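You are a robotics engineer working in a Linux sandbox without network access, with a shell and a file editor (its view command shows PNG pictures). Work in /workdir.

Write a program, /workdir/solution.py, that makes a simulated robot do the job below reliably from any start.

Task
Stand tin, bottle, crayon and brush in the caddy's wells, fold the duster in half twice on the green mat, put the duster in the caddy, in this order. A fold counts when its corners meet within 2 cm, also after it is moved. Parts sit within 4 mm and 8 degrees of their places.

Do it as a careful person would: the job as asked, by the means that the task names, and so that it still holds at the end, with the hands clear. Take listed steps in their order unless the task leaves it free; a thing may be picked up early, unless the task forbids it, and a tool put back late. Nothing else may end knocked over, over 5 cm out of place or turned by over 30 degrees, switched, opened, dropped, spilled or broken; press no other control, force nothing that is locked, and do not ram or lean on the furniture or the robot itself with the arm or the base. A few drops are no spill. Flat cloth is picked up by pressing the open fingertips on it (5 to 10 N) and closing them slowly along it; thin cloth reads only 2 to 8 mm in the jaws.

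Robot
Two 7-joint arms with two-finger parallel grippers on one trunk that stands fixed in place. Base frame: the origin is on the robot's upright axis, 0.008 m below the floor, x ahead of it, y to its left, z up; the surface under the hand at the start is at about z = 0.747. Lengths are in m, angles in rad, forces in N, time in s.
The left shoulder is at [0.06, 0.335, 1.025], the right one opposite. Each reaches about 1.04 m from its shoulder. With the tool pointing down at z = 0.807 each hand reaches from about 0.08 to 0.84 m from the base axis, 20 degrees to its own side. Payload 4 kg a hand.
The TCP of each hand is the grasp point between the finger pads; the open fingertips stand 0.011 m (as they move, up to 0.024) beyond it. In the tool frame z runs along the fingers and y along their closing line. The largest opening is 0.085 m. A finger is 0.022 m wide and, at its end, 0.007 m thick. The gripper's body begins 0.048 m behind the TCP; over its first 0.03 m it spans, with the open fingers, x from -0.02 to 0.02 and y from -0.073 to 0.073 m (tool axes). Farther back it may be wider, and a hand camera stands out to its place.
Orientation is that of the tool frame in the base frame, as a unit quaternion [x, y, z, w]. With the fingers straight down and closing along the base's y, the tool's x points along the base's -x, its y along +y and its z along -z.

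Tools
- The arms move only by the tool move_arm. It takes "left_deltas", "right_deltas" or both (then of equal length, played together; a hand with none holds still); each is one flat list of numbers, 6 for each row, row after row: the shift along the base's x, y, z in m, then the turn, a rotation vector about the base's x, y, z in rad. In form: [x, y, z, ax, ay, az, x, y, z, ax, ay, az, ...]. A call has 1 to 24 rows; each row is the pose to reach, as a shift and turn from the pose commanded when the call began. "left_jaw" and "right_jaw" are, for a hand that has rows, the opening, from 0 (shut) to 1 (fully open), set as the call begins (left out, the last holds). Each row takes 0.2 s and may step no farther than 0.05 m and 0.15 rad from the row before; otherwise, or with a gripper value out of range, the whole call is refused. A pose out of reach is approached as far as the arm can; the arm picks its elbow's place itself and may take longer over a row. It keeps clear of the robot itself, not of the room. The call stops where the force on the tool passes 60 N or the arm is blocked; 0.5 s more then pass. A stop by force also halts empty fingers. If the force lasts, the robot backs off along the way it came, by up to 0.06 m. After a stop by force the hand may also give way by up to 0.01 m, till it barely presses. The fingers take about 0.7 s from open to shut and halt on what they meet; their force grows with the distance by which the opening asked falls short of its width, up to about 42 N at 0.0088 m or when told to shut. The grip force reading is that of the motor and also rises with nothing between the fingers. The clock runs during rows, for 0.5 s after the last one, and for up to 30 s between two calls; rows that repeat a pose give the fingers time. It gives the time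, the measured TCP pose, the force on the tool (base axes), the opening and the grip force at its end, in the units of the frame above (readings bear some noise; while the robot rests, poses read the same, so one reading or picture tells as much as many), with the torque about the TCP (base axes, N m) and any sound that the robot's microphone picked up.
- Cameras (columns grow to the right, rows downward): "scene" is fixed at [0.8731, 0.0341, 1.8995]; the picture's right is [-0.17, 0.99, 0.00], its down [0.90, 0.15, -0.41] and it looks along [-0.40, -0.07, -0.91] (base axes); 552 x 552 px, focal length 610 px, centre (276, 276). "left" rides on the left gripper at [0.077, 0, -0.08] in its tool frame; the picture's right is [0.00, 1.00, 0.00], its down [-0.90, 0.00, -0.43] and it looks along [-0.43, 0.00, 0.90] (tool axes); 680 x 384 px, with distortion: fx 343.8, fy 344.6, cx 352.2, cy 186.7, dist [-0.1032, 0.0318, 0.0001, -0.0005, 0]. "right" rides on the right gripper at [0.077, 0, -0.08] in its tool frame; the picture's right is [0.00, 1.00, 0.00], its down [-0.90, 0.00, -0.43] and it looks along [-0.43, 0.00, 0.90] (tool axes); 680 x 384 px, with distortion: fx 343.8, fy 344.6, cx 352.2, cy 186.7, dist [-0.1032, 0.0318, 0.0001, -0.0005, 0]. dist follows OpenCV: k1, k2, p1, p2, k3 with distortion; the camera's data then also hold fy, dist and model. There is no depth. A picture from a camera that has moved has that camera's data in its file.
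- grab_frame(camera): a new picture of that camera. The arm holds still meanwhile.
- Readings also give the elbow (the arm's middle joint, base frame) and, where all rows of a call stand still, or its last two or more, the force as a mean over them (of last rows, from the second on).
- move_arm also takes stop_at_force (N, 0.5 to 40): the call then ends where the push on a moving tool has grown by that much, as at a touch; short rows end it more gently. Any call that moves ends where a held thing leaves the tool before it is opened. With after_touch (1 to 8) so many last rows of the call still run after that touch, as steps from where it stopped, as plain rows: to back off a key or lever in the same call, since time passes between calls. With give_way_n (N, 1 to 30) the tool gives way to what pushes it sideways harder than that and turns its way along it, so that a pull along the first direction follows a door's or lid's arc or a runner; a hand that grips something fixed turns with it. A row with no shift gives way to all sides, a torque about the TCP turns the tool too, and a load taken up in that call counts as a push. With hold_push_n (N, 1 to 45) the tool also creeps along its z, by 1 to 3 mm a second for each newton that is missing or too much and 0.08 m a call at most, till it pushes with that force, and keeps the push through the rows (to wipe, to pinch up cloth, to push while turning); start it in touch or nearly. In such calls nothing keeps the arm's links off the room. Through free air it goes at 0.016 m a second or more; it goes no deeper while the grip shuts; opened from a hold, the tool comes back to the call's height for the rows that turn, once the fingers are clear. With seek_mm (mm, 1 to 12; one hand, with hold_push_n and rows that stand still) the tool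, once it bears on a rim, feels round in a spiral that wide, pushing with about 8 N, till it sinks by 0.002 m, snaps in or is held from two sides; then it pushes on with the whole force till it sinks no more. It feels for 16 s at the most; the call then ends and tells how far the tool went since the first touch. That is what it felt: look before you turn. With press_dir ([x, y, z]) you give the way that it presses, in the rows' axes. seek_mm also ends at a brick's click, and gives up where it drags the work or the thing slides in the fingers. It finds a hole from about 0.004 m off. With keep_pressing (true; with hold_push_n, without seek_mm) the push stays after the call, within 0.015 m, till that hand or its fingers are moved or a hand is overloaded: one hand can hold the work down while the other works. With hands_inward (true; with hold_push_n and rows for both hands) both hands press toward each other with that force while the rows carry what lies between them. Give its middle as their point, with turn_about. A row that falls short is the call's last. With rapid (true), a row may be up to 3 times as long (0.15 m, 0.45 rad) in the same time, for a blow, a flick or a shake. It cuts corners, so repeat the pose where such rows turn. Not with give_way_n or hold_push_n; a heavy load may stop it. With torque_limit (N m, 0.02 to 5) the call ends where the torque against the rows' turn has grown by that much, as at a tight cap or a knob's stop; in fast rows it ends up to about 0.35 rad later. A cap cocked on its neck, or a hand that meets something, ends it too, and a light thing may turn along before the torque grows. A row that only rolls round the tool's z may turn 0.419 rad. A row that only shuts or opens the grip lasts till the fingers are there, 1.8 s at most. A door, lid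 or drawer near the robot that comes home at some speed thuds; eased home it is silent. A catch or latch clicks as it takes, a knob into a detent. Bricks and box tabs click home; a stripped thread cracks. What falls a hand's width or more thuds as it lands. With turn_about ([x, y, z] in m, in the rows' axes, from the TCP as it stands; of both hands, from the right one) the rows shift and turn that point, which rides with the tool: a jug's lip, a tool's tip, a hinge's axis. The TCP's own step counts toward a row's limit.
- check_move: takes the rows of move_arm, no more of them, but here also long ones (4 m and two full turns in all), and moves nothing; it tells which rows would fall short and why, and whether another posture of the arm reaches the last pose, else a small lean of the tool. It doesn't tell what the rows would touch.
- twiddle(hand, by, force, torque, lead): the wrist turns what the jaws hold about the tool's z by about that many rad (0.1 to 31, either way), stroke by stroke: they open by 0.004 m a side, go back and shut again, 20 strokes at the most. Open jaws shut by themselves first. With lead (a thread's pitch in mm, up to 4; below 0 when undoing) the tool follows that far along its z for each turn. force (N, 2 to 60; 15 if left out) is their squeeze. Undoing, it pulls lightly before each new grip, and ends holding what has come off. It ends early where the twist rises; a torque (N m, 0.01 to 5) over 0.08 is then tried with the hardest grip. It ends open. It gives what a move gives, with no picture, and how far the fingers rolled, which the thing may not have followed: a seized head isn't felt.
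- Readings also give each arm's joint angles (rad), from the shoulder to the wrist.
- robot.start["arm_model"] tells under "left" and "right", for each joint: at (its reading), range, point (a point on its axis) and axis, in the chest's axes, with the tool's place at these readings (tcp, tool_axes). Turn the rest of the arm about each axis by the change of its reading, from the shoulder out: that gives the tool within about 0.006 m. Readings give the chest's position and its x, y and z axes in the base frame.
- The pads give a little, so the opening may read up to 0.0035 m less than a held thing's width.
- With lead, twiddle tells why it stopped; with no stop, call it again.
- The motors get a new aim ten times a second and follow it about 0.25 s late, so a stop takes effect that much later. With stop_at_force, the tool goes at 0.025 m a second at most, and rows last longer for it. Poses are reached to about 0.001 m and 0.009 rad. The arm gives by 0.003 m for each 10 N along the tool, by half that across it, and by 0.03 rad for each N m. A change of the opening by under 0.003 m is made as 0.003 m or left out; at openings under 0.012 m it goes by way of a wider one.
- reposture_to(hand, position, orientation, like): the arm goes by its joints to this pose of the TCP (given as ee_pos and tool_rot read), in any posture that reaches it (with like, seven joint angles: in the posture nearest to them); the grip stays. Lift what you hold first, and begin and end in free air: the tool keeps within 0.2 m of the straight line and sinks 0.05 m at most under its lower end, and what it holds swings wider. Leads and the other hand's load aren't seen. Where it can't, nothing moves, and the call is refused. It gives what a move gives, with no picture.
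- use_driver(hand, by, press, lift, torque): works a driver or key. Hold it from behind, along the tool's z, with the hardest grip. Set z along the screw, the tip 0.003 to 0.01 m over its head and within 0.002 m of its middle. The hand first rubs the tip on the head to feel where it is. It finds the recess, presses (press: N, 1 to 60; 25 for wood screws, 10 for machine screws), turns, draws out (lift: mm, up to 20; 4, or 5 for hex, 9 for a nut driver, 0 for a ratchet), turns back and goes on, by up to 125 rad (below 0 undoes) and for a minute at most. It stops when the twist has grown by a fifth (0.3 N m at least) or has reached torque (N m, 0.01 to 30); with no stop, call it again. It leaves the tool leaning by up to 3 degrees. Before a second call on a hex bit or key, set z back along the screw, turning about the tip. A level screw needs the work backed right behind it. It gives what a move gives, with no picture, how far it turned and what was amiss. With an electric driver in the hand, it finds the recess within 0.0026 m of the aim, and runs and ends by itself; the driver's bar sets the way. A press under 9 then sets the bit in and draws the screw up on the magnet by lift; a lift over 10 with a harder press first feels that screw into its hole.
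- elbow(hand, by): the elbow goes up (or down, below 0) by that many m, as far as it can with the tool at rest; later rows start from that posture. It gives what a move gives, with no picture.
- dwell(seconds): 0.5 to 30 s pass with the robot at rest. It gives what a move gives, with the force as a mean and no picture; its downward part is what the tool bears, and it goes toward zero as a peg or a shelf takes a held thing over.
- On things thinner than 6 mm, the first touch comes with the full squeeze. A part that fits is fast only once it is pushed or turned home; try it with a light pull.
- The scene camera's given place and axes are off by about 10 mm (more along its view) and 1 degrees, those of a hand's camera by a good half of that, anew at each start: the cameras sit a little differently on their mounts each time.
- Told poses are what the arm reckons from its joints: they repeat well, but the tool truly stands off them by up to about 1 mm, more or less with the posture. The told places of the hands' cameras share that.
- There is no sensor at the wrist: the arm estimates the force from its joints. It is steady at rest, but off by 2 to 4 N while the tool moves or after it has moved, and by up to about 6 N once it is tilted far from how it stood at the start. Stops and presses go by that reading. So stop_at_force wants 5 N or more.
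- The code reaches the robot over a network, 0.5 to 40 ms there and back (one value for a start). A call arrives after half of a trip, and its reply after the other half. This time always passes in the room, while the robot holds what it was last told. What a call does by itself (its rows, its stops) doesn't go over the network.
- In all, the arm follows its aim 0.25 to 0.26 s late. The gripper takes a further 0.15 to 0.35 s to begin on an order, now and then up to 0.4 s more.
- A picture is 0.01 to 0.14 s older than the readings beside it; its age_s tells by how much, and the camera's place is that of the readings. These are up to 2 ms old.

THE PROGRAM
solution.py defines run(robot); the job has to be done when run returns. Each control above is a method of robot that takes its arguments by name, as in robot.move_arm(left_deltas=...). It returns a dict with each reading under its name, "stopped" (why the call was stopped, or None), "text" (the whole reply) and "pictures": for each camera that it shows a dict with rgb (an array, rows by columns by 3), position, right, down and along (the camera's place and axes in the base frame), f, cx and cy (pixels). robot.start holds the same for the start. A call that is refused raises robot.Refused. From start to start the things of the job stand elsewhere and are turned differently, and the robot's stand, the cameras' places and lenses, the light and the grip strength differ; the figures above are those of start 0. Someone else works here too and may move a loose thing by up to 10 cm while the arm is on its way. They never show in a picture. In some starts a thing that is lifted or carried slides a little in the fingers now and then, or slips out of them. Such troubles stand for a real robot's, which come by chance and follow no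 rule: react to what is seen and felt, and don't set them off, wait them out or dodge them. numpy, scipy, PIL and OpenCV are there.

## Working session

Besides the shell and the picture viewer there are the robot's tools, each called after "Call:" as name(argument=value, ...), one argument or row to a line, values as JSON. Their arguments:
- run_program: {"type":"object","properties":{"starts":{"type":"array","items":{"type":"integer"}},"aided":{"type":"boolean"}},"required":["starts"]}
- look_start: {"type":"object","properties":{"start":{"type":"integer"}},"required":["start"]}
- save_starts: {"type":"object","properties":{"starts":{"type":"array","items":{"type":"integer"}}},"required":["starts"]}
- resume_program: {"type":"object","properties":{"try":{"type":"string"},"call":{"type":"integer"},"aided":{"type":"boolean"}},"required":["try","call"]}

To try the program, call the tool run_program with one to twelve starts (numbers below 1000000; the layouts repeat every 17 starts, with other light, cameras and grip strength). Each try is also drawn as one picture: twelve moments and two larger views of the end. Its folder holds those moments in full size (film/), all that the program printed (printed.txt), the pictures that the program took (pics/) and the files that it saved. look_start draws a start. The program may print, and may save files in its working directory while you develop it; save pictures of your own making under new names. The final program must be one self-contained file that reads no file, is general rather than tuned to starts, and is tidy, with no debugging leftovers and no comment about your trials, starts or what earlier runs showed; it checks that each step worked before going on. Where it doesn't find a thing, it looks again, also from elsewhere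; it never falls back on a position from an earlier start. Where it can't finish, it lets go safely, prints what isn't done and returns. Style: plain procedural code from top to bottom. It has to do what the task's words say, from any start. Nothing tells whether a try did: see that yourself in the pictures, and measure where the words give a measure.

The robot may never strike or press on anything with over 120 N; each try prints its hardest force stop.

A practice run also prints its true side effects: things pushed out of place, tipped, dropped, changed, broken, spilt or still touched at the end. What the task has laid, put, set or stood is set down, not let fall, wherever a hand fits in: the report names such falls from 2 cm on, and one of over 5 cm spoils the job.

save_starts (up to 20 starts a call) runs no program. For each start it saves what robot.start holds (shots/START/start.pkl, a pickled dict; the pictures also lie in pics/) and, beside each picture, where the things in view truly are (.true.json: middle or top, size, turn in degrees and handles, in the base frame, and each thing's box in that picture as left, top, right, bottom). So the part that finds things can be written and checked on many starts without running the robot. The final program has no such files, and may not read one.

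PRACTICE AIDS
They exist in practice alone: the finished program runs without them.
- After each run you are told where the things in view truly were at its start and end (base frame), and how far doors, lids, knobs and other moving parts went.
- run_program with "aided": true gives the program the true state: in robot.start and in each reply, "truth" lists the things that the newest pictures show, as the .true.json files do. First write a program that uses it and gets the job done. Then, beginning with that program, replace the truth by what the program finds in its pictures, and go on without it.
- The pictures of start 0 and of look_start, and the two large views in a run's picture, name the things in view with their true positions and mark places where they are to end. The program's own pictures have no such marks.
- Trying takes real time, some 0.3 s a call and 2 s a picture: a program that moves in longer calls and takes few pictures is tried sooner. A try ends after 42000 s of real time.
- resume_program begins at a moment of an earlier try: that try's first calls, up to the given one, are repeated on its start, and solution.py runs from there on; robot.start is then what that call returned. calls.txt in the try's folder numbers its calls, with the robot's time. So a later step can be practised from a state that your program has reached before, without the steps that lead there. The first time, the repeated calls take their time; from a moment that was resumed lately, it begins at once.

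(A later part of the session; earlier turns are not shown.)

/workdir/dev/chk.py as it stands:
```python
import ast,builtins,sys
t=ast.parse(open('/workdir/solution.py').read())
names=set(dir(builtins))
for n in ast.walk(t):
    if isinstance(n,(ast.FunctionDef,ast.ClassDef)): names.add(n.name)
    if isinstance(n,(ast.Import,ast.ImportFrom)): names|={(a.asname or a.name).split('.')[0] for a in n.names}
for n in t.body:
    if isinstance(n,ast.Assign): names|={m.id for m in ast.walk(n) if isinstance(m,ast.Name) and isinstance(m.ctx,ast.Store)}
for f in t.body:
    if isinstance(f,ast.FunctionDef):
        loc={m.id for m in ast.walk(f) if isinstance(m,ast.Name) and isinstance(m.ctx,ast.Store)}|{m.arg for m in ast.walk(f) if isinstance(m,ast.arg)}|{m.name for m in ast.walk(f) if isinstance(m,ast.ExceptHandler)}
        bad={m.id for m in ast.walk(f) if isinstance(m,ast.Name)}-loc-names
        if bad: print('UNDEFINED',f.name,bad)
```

View /workdir/dev/t.png

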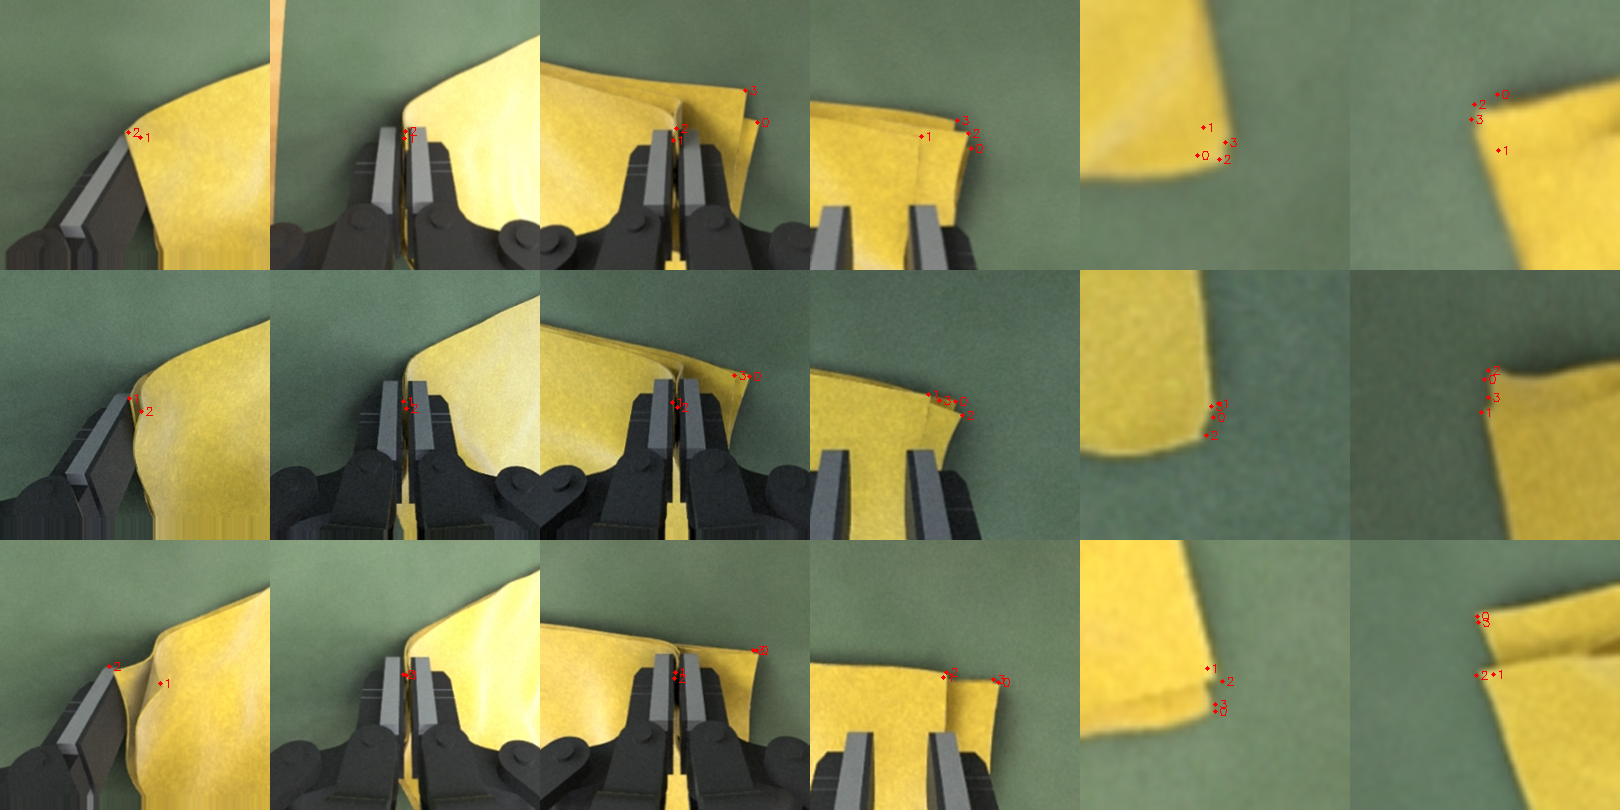

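```bash
cd /workdir; f(){ awk -v a=$2 -v b=$3 '$1>=a && $1<=b' runs/105_start$1/moves.txt | sed 's/\] \[[^]]*\] \([0-9.]*\)$/] \1/' ; }; f 119 84 91 | awk '{k=$1 $3} k!=p[$3]{if(l[$3])print l[$3]} {p[$3]=k; l[$3]=$0} END{print l["left"]; print l["right"]}'; f 119 91 91 | head -4; echo; f 132 59 68 | awk '{k=$1 $3} k!=p[$3]{if(l[$3])print l[$3]} {p[$3]=k; l[$3]=$0}'; f 132 66 68 | head -6; echo;  f 122 66 71 | head -12; sed -n '1,116p' dev/b_vision.py
```

```text
84 937.0 left [0.5685, 0.3301, 1.0964] [0.4, 0.5, 0.7, 1.1, -0.3, 1.6, -1.3] 0.0851
84 931.0 right [0.5265, 0.0546, 0.7816] [0.9, 0.8, 0.1, 1.7, 0.6, 0.3, 0.4] 0.0019
85 951.7 right [0.4793, 0.2581, 0.7805] [1.5, 1.1, 0.6, 1.4, 0.4, 0.4, 0.2] 0.0281
86 953.8 right [0.4676, 0.3071, 0.7801] [1.5, 1.2, 0.5, 1.2, 0.4, 0.5, 0.2] 0.0281
85 940.9 left [0.5028, 0.4528, 0.9386] [-0.6, 0.7, 0.2, 1.6, -0.8, 1.4, 0.8] 0.0851
87 965.4 left [0.5426, 0.2931, 0.7903] [-0.3, 0.9, 0.1, 1.8, -1.1, 1.0, 1.0] 0.0851
88 967.8 left [0.5943, 0.3245, 0.7903] [-0.3, 0.9, 0.1, 1.6, -1.0, 1.1, 0.9] 0.0851
90 981.7 left [0.5858, 0.363, 0.7744] [-0.4, 1.0, 0.1, 1.6, -1.0, 1.1, 0.9] 0.0019
87 960.8 right [0.4803, 0.3013, 0.8373] [1.4, 1.0, 0.4, 1.1, 0.2, 0.7, 0.1] 0.0019
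91 987.7 left [0.6545, 0.0994, 0.819] [0.7, 1.2, 0.7, 0.7, -0.3, 1.5, -0.6] 0.0019
91 987.7 right [0.5311, 0.0707, 0.8197] [1.3, 0.8, 0.6, 1.8, -0.6, 0.1, -1.2] 0.0019
91 987.0 left [0.6543, 0.0988, 0.8195] [0.7, 1.2, 0.7, 0.7, -0.3, 1.5, -0.6] 0.0019
91 987.0 right [0.5312, 0.0705, 0.8198] [1.3, 0.8, 0.6, 1.8, -0.6, 0.1, -1.2] 0.0019
91 987.7 left [0.6545, 0.0994, 0.819] [0.7, 1.2, 0.7, 0.7, -0.3, 1.5, -0.6] 0.0019
91 987.7 right [0.5311, 0.0707, 0.8197] [1.3, 0.8, 0.6, 1.8, -0.6, 0.1, -1.2] 0.0019

59 484.0 left [0.55, 0.2592, 1.0859] [0.3, 0.5, 0.3, 1.2, -0.1, 1.6, -1.6] 0.0851
59 478.0 right [0.4983, -0.0103, 0.7697] [0.3, 0.9, -0.8, 1.9, 1.6, 0.8, -0.4] 0.002
60 498.8 right [0.4686, 0.194, 0.769] [0.8, 1.2, -0.8, 1.5, 1.8, 1.2, -0.6] 0.0281
61 501.0 right [0.4607, 0.2465, 0.7704] [0.9, 1.2, -0.8, 1.3, 1.7, 1.2, -0.5] 0.0281
60 488.1 left [0.5098, 0.3873, 0.9279] [-0.6, 0.7, -0.1, 1.6, -0.7, 1.3, 0.7] 0.0851
62 512.6 left [0.5345, 0.2229, 0.78] [-0.4, 0.9, -0.2, 1.8, -0.9, 0.7, 0.9] 0.0851
63 515.0 left [0.5904, 0.2504, 0.7791] [-0.4, 1.0, -0.2, 1.6, -0.8, 0.9, 0.8] 0.0851
65 529.0 left [0.5853, 0.2904, 0.7622] [-0.4, 1.0, -0.2, 1.6, -0.8, 0.9, 0.8] 0.002
62 508.0 right [0.4732, 0.2376, 0.8265] [0.8, 1.1, -0.9, 1.3, 1.6, 1.2, -0.6] 0.002
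66 535.9 left [0.6207, 0.0113, 0.8018] [0.8, 1.2, 0.4, 0.6, -0.0, 1.5, -0.8] 0.002
66 535.9 right [0.4995, 0.0029, 0.8018] [0.1, 1.6, -1.6, 2.0, 2.1, 1.8, -3.1] 0.002
66 534.6 left [0.6204, 0.0218, 0.8087] [0.8, 1.2, 0.5, 0.7, -0.1, 1.5, -0.7] 0.002
66 534.6 right [0.4979, 0.0113, 0.8097] [0.1, 1.4, -1.5, 2.0, 2.0, 1.7, -3.1] 0.002
66 535.9 left [0.6207, 0.0113, 0.8018] [0.8, 1.2, 0.4, 0.6, -0.0, 1.5, -0.8] 0.002
66 535.9 right [0.4995, 0.0029, 0.8018] [0.1, 1.6, -1.6, 2.0, 2.1, 1.8, -3.1] 0.002
68 538.0 left [0.6306, -0.0184, 0.7718] [0.7, 1.3, 0.1, 0.6, 0.2, 1.5, -0.9] 0.002
68 538.0 right [0.5075, -0.0191, 0.7748] [0.1, 1.8, -1.9, 1.9, 2.3, 2.0, -3.1] 0.002

66 746.2 left [0.6267, 0.0613, 0.8139] [0.7, 1.2, 0.4, 0.6, -0.1, 1.6, -0.7] 0.002
66 746.2 right [0.5086, 0.044, 0.8147] [1.3, 0.8, 0.7, 1.9, -0.8, 0.1, -1.1] 0.002
66 747.1 left [0.6283, 0.0506, 0.8062] [0.7, 1.2, 0.4, 0.6, -0.1, 1.6, -0.7] 0.002
66 747.1 right [0.5106, 0.0351, 0.8072] [1.3, 0.8, 0.6, 1.9, -0.8, 0.1, -1.1] 0.002
68 748.5 left [0.6388, 0.0252, 0.7772] [0.7, 1.3, 0.4, 0.6, -0.0, 1.5, -0.8] 0.002
68 748.5 right [0.5211, 0.0116, 0.7705] [1.2, 0.8, 0.5, 1.9, -0.9, 0.0, -1.3] 0.002
69 750.6 right [0.5209, 0.0117, 0.7706] [1.2, 0.8, 0.5, 1.9, -0.9, 0.0, -1.3] 0.0159
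69 751.8 right [0.5013, 0.0078, 0.7806] [1.2, 0.8, 0.5, 2.0, -1.0, -0.0, -1.3] 0.0159
69 753.5 right [0.4761, -0.0184, 0.8202] [1.3, 0.7, 0.6, 2.1, -0.9, 0.0, -1.3] 0.0159
70 756.2 right [0.4758, -0.0186, 0.8761] [1.3, 0.6, 0.7, 2.0, -0.1, 0.2, -2.0] 0.0159
70 760.6 right [0.3011, -0.5589, 1.0612] [1.1, -0.3, 1.6, 1.8, 0.3, 1.4, 0.4] 0.0853
70 762.1 left [0.638, 0.025, 0.7757] [0.7, 1.3, 0.4, 0.6, -0.0, 1.5, -0.8] 0.0139


# ---------------------------------------------------------------- pictures

def look(camera):
    """A new picture, with the pose of the hand that took it."""
    reply = S["robot"].grab_frame(camera=camera)
    view = dict(reply["pictures"][camera], camera=camera)
    view["hands"] = {hand: tool_pose(hand) + (opening(hand),) for hand in HANDS}
    keep(view, reply)  # DBG
    return view


def camera_pose(view):
    """The camera's place and axes (as rows), corrected for how it sits on its mount."""
    mount = S["mount"][view["camera"]]
    axes = np.array([view["right"], view["down"], view["along"]])
    return view["position"] + mount[:3] @ axes, turn(mount[3:]).T @ axes


def lens(view):
    matrix = np.array([[view["f"], 0, view["cx"] - 0.5], [0, view.get("fy", view["f"]), view["cy"] - 0.5], [0, 0, 1]])
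    return matrix, np.array(view.get("dist", np.zeros(5)), float)


def project(view, points):
    place, axes = camera_pose(view)
    matrix, (k1, k2, p1, p2, k3) = lens(view)
    local = (np.asarray(points) - place) @ axes.T
    depth = np.maximum(local[..., 2], 0.005)
    x, y = np.clip(local[..., 0] / depth, -3, 3), np.clip(local[..., 1] / depth, -3, 3)
    r = x * x + y * y
    bulge = 1 + r * (k1 + r * (k2 + r * k3))
    return np.stack([matrix[0, 2] + matrix[0, 0] * (x * bulge + 2 * p1 * x * y + p2 * (r + 2 * x * x)),
                     matrix[1, 2] + matrix[1, 1] * (y * bulge + 2 * p2 * x * y + p1 * (r + 2 * y * y))], -1)


def sample(image, pixels):
    """The image's values at these pixels, zero outside it."""
    grid = np.asarray(pixels, np.float32)
    flat = grid.reshape(-1, 2)
    padded = np.pad(flat, ((0, -len(flat) % 1024), (0, 0))).reshape(-1, 1024, 2)
    values = cv2.remap(np.asarray(image, np.float32), padded, None, cv2.INTER_LINEAR)
    return values.reshape((-1,) + image.shape[2:])[:len(flat)].reshape(grid.shape[:-1] + image.shape[2:])


def finger_parts(width):
    """The gripper as convex pieces, in tool axes."""
    tip, inner = tip_reach(width), width / 2
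    levels = [(0.011, inner, inner + 0.008, tip), (0.011, inner, inner + 0.016, tip - 0.016), (0.012, inner, inner + 0.018, tip - 0.036)]
    links = [(0.015, inner, inner + 0.034, tip - 0.036), (0.02, inner, inner + 0.036, tip - 0.045), (0.02, 0.0, 0.073, -0.07), (0.02, 0.0, 0.073, -0.08)]
    return [np.array([[sx * x, side * y, z] for x, y0, y1, z in part for sx in (-1, 1) for y in (y0, y1)])
            for side in (-1, 1) for part in (levels, links)]


def unhidden(view):
    """1 where no gripper stands in the way in this picture."""
    if "unhidden" not in view:
        hidden = np.zeros(view["rgb"].shape[:2], np.uint8)
        for hand, (place, axes, width) in view["hands"].items():
            parts = finger_parts(width)
            if hand != view["camera"]:
                parts += [np.array([[x, y, z] for x in (-0.045, 0.095) for y in (-0.05, 0.05) for z in (-0.07, -0.36)])]
            for part in parts:
                points = place + part @ axes.T
                if hand == view["camera"] or ((points - view["position"]) @ view["along"]).min() > 0.02:
                    cv2.fillConvexPoly(hidden, cv2.convexHull(project(view, points).astype(np.int32)), 1)
        view["unhidden"] = 1.0 - cv2.dilate(hidden, np.ones((9, 9))).astype(np.float32)
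    return view["unhidden"]


def colours(view):
    """Masks of the colours that the mat and the things of the job have."""
    if "colours" not in view:
        rgb = cv2.GaussianBlur(view["rgb"].astype(np.float32) / 255, (0, 0), 0.7)
        hue, sat, value = cv2.split(cv2.cvtColor(rgb, cv2.COLOR_RGB2HSV))
        hue = np.where(hue > 330, hue - 360, hue)
        green = (hue > 80) & (hue < 168) & (sat > 0.1)
        level = np.median(value[green]) if green.sum() > 2000 else 0.5
        view["colours"] = {
            "green": green & (value > 0.3 * level),
            "yellow": (hue > 41) & (hue < 72) & ((sat > 0.45) | (sat > 0.15) & (value > 1.3 * level)),
            "cloth": (hue > 38) & (hue < 70) & (sat > 0.15),
            "tan": np.where(value < 0.99, (hue > 29) & (hue < 46), (hue > 31) & (hue < 58)) & (sat > 0.28) & (value > 0.9 * level),
            "caddy": (hue > 10) & (hue < 33) & (sat > 0.25),
            "brown": (hue > 2) & (hue < 36) & (sat > 0.3) & (value < 1.2 * level),
            "orange": (hue > 5) & (hue < 28) & (sat > 0.35) & (value > 0.85 * level),
            "white": (sat < 0.22) & (value > 1.15 * level) & ~(green & (value < 1.5 * level)) | (sat < 0.1) & (value > 0.9 * level),
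            "grey": (sat < 0.35) & ~green,
            "black": (value < 0.9 * level) & (sat < 0.42) & ~green | (value < 0.35 * level)}
        view["colours"]["metal"] = view["colours"]["white"] | view["colours"]["grey"] & (value > 0.8 * level)
    return view["colours"]


def level_grid(centre, half, step, height):
    """A square of points at this height over the mat; rows run along x, columns along y."""
    offsets = np.arange(-half, half, step)
    x, y = np.meshgrid(centre[0] + offsets, centre[1] + offsets, indexing="ij")
    return np.stack([x, y, np.full_like(x, S["table"] + height)], -1)


def colour_map(views, colour, grid):
    """For each grid point, the share of the views that show it in this colour, and whether any shows it."""
    hits, seen = 0.0, 0.0
    for view in views:
        pixels = project(view, grid)
        hits = hits + sample(colours(view)[colour] * unhidden(view), pixels)
        seen = seen + sample(unhidden(view), pixels)
    return hits / np.maximum(seen, 0.5), seen > 0.5


def largest_patch(mask):
    labels, count = ndimage.label(mask)
    return labels == 1 + np.argmax(np.bincount(labels.ravel())[1:]) if count else np.zeros(mask.shape, bool)
```

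```bash
cd /workdir; wc -l dev/*.py; cat dev/mk.sh; cat dev/a_motion.py
```

```text
   270 dev/a_motion.py
   279 dev/b_vision.py
   188 dev/c_things.py
    13 dev/chk.py
   405 dev/d_stand.py
    33 dev/e1.py
    19 dev/e2.py
    26 dev/e3.py
   118 dev/e_sight.py
    19 dev/f1.py
   167 dev/f_cloth.py
    18 dev/fan.py
    10 dev/full.py
   203 dev/g_spread.py
   255 dev/h_fold.py
    16 dev/meas.py
     7 dev/mont.py
    20 dev/off.py
     7 dev/off2.py
     8 dev/rp.py
    20 dev/s.py
     7 dev/sub.py
    30 dev/t1.py
    35 dev/t2.py
    13 dev/t3.py
    20 dev/t4.py
     5 dev/t5.py
    51 dev/t6.py
    16 dev/t7.py
    18 dev/t8.py
    19 dev/t9.py
    11 dev/tile.py
    16 dev/v2.py
    99 dev/x_dbg.py
    42 dev/y1.py
    48 dev/y10.py
    68 dev/y11.py
    14 dev/y12.py
    11 dev/y13.py
    16 dev/y2.py
    25 dev/y3.py
    35 dev/y4.py
    35 dev/y5.py
    34 dev/y6.py
    42 dev/y7.py
    15 dev/y8.py
    29 dev/y9.py
    35 dev/z_run.py
    14 dev/zoom.py
  2904 total
#!/bin/bash
cd /workdir; rm -rf dev/count; mkdir dev/count; cat dev/[a-h]_*.py dev/x_dbg.py ${1:-dev/z_run.py} > solution.py; python3 -m py_compile solution.py; python3 dev/chk.py; date
import cv2
import numpy as np
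from scipy import ndimage
from scipy.optimize import least_squares
from scipy.spatial.transform import Rotation

HANDS = ("left", "right")
SHOULDER = {"left": np.array([0.06, 0.335, 1.025]), "right": np.array([0.06, -0.335, 1.025])}
SENSE = {"left": -1.0, "right": 1.0}
UP = np.array([0.0, 0.0, 1.0])
JAW = 0.085
UPPER_ARM, FOREARM, WRIST_BACK = 0.4208, 0.3143, 0.3095

TABLE_GUESS = 0.745
MAT_HALF = np.array([0.338, 0.42])
CADDY_HALF = np.array([0.114, 0.147])
CADDY_TOP, WELL_FLOOR, TRAY_FLOOR = 0.026, 0.012, 0.005
TRAY, TRAY_HALF = np.array([0.0, -0.033, 0.0]), 0.108
WELL_ROW = 0.114
SIDE = 0.314
PINCH, INSET = 0.034, 0.031
SCOOP = 0.75
ROUNDS = 40
PRESS = dict(hold_push_n=7, press_dir=[0, 0, -1])

# well: its place along the caddy's row; rim: that well's outline; core: half the rectangle that the
# profile is swept round; profile: (height, radius, colour of the band that begins there), from the foot up.
THINGS = {
    "tin": dict(well=-0.0797, rim=(0, 0, 0.025), core=(0, 0), profile=[
        (0, 0.0224, "metal"), (0.003, 0.0241, "yellow"), (0.0178, 0.0239, "metal"), (0.0285, 0.0238, "metal")]),
    "bottle": dict(well=-0.0177, rim=(0, 0, 0.018), core=(0, 0), profile=[
        (0, 0.0168, "brown"), (0.0174, 0.0173, "white"), (0.0438, 0.0172, "brown"), (0.052, 0.0166, "brown"),
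        (0.062, 0.0075, "brown"), (0.066, 0.010, "black"), (0.078, 0.010, "grey")]),
    "crayon": dict(well=0.0343, rim=(0, 0, 0.010), core=(0, 0), profile=[
        (0, 0.009, "orange"), (0.0169, 0.0093, "white"), (0.0414, 0.0092, "orange"), (0.057, 0.009, "orange"), (0.066, 0.0036, "orange")]),
    "brush": dict(well=0.0903, rim=(0.013, 0.026, 0), core=(0.022, 0.009), profile=[
        (0, 0.0006, "black"), (0.0173, 0.003, "tan"), (0.032, 0.003, "tan")]),
}

S = {}


def unit(v):
    v = np.asarray(v, float)
    return v / (np.linalg.norm(v, axis=-1, keepdims=True) + 1e-12)


def heading(angle):
    return np.array([np.cos(angle), np.sin(angle), 0.0])


def bearing(v):
    return float(np.arctan2(v[1], v[0]))


def wrap(angle, period=2 * np.pi):
    return (angle + period / 2) % period - period / 2


def turn(vector):
    return Rotation.from_rotvec(vector).as_matrix()


def at_height(point, height):
    return np.array([point[0], point[1], S["table"] + height])


def tool_axes(yaw, lean=0.0, roll=0.0):
    """Tool pointing down with its camera on the side `yaw`; `lean` swings the fingertips to that side."""
    return turn([0, 0, yaw]) @ turn([0, -lean, 0]) @ turn([roll, 0, 0]) @ np.diag([1.0, -1.0, -1.0])


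def tip_reach(width):
    """How far the fingertips stand beyond the TCP at this opening."""
    return np.sqrt(0.0575 ** 2 - (width / 2 - 0.0055) ** 2) - 0.033


def tool_pose(hand):
    return np.array(S["now"][hand + "_ee_pos"]), Rotation.from_quat(S["now"][hand + "_tool_rot"]).as_matrix()


def opening(hand):
    return S["now"][hand + "_gripper_width"]


def split_turn(axes):
    """The yaw of the tool and the swing that takes it out of the vertical."""
    swing = np.cross(-UP, axes[:, 2])
    swing = unit(swing) * np.arctan2(np.linalg.norm(swing), -axes[2, 2])
    return bearing(turn(-swing) @ axes[:, 0]), swing


def wrist_yaw(hand):
    """The tool's yaw, counted on through the turns that the last joint has made."""
    yaw = split_turn(tool_pose(hand)[1])[0]
    joints = S["now"][hand + "_joint angles"]
    rough = bearing(tool_pose(hand)[0] - SHOULDER[hand]) + SENSE[hand] * (joints[6] + 0.25)
    return rough + wrap(yaw - rough)


def is_at(hand, place, axes):
    now, held = tool_pose(hand)
    return np.linalg.norm(now - place) < 0.008 and np.abs(held - axes).max() < 0.05


def waymarks(hand, path):
    """The hand's pose and those of the path as (x, y, z, yaw, swing), the yaw taking the way round that the wrist allows."""
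    place, axes = tool_pose(hand)
    marks = [np.r_[place, wrist_yaw(hand), split_turn(axes)[1]]]
    for place, axes in path:
        yaw, swing = split_turn(axes)
        middle = bearing(place - SHOULDER[hand]) + SENSE[hand] * 0.25
        change = wrap(yaw - marks[-1][3])
        marks.append(np.r_[place, marks[-1][3] + change if abs(change) < 0.3 else middle + wrap(yaw - middle), swing])
    return marks


def pose_at(mark):
    return mark[:3], turn(mark[4:]) @ tool_axes(mark[3])


def move(speed=0.2, jaws=None, wait=0, **named):
    """Take each named hand through its list of (position, axes); other names go to move_arm as they are.

    Tells whether the hands got there."""
    paths = {hand: named.pop(hand) for hand in HANDS if hand in named}
    begin = {hand: tool_pose(hand) for hand in paths}
    keys = {hand: waymarks(hand, path) for hand, path in paths.items()}
    rows = {hand: [] for hand in paths}
    for leg in range(len(next(iter(paths.values())))):
        steps = {hand: keys[hand][leg + 1] - keys[hand][leg] for hand in paths}
        count = max(max(np.linalg.norm(d[:3]) / (0.2 * speed), (abs(d[3]) + np.linalg.norm(d[4:])) / 0.14) for d in steps.values())
        count = max(1, int(np.ceil(count)))
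        for hand in paths:
            rows[hand] += [keys[hand][leg] + steps[hand] * i / count for i in range(1, count + 1)]
    for hand in paths:
        rows[hand] += [keys[hand][-1]] * wait
        rows[hand] = [pose_at(mark) for mark in rows[hand]]
    for first in range(0, len(rows[hand]), 24):
        call = dict(named)
        for hand in paths:
            part = rows[hand][first:first + 24]
            call[hand + "_deltas"] = [float(v) for place, axes in part for v in
                                      np.r_[place - begin[hand][0], Rotation.from_matrix(axes @ begin[hand][1].T).as_rotvec()]]
            begin[hand] = part[-1]
            if jaws and hand in jaws:
                call[hand + "_jaw"] = float(np.clip(jaws[hand] / JAW, 0, 1))
        S["now"] = S["robot"].move_arm(**call)
        trace(paths)  # DBG
        pressing = "hold_push_n" in named
        if S["now"]["stopped"] or not (pressing or all(is_at(hand, *begin[hand]) for hand in paths)):
            [say('  !stop' if S["now"]["stopped"] else '  !short %s' % begin[hand][0].round(3), hand) for hand in paths if (sys._getframe(1).f_code.co_name != 'pinch' if not S["now"]["stopped"] else 'as was asked' not in S["now"]["stopped"])]  # DBG
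            return False
    return True


def go(hand, place, axes, width=None, **options):
    return move(jaws=None if width is None else {hand: width}, **{hand: [(place, axes)]}, **options)


def shift(hand, by, **options):
    place, axes = tool_pose(hand)
    return go(hand, place + by, axes, **options)


def set_jaw(hand, width, wait=4, **options):
    return shift(hand, 0.0, width=width, wait=wait, **options)


def arm_angles(hand, place, axes):
    """The elbow's bend and the wrist's roll, bend and twist at this tool pose, with the elbow up."""
    to_wrist = place - WRIST_BACK * axes[:, 2] - SHOULDER[hand]
    length, out = np.linalg.norm(to_wrist), bearing(to_wrist)
    elbow = np.arccos(np.clip((length ** 2 - UPPER_ARM ** 2 - FOREARM ** 2) / (2 * UPPER_ARM * FOREARM), -1, 1))
    slope = np.arcsin(to_wrist[2] / length) - np.arcsin(UPPER_ARM * np.sin(elbow) / length)
    forearm, side = np.cos(slope) * heading(out) + np.sin(slope) * UP, heading(out + np.pi / 2)
    hinge = unit(np.cross(forearm, axes[:, 2]))
    return (elbow, np.arctan2(np.cross(side, hinge) @ forearm, side @ hinge), np.arccos(forearm @ axes[:, 2]),
            np.arctan2(axes[:, 0] @ hinge, axes[:, 0] @ np.cross(axes[:, 2], hinge)))


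def in_reach(hand, place, axes):
    """Whether the arm gets there with its elbow bent and its wrist bent down, off the stops."""
    elbow, roll, bend, _ = arm_angles(hand, place, axes)
    return 0.47 < elbow < 2.3 and abs(roll) < 1.7 and 0.25 < bend < 1.8


def outward(hand, place, lean):
    """The swing that leans the fingertips away from this hand's shoulder."""
    return turn(lean * np.cross(heading(bearing(place - SHOULDER[hand])), UP))


def reaching(hand, place, axes):
    """These axes, leaned outward or inward as little as lets the arm reach the place."""
    leaned = [outward(hand, place, lean) @ axes for lean in sorted(np.arange(-8, 18) * 0.05, key=abs)]
    return next((each for each in leaned if in_reach(hand, place, each)), axes)


def viewpoint(hand, target, distance, yaw=None, lean=0.0):
    """A tool pose from which the hand's camera sees the target clear of the fingers."""
    yaw = bearing(target - SHOULDER[hand]) if yaw is None else yaw
    for more in sorted(np.arange(-6, 18) * 0.05, key=lambda each: abs(each - lean) + (each > 0.84)):
        axes = outward(hand, target, more) @ tool_axes(yaw)
        place = target - axes @ (np.array([0.077, 0, -0.08]) + distance * unit([-0.33, 0, 0.944]))
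        place[2] = max(place[2], S["table"] + 0.135)
        if in_reach(hand, place, axes):
            break
    return place, axes


def is_cramped(hand):
    """Whether the arm has drifted into a posture with its elbow down or its wrist bent over."""
    joints = S["now"][hand + "_joint angles"]
    return joints[5] < 0.1 or max(abs(joints[2]), abs(joints[4])) > 1.9


def reposture(hand, place, axes, like=None):
    """Go to a pose by the joints, into the posture nearest to `like`, else into that with the elbow up and the wrist bent down."""
    out = bearing(place - SHOULDER[hand])
    like = like or [SENSE[hand] * out, 0.8, 0.0, 1.2, 0.0, 1.1, SENSE[hand] * wrap(split_turn(axes)[0] - out) - 0.25]
    try:
        S["now"] = S["robot"].reposture_to(hand=hand, position=place.tolist(), like=like,
                                           orientation=Rotation.from_matrix(axes).as_quat().tolist())
        say('  !reposture', hand); trace([hand])  # DBG
    except S["robot"].Refused:
        print('  !reposture refused', sys.exc_info()[1])  # DBG
        pass


def travel(hand, place, axes, width=None):
    """Take an empty hand to a pose by a way over all that stands on the mat."""
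    now, held = tool_pose(hand)
    clear = S["table"] + 0.135
    if now[2] < clear - 0.005:
        go(hand, at_height(now, 0.135), reaching(hand, at_height(now, 0.135), held))
    over = np.array([place[0], place[1], max(place[2], clear)])
    if is_cramped(hand) or not go(hand, over, axes, width, speed=0.24, wait=1) and not S["now"]["stopped"]:
        reposture(hand, over + 0.04 * UP, axes)
        return go(hand, place, axes, width, wait=1)
    return is_at(hand, place, axes) or go(hand, place, axes, wait=1)


def travel_both(poses, width):
    """Take both empty hands to their poses at once, so that neither stands in the other's way."""
    low = {hand: at_height(tool_pose(hand)[0], 0.135) for hand in HANDS if tool_pose(hand)[0][2] < S["table"] + 0.13}
    if low:
        move(**{hand: [(place, reaching(hand, place, tool_pose(hand)[1]))] for hand, place in low.items()})
    if any(map(is_cramped, HANDS)) or not move(speed=0.24, jaws={hand: width for hand in HANDS}, wait=1, **{hand: [poses[hand]] for hand in HANDS}):
        park("left")
        for hand in HANDS[::-1]:
            travel(hand, *poses[hand], width)


def settle(hand, place, axes):
    """Bring the hand to a pose close by as exactly as it reads."""
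    for _ in range(3):
        go(hand, place, axes, speed=0.08, wait=2)
        if np.linalg.norm((tool_pose(hand)[0] - place)[:2]) < 0.0004:
            break


def park(hand):
    """Put a hand out of the other's way."""
    place, axes = at_height([0.30, -0.56 * SENSE[hand]], 0.32), tool_axes(0.0)
    if not is_at(hand, place, axes):
        travel(hand, place, axes, JAW)


def other_hand(hand):
    return HANDS[hand == "left"]
```

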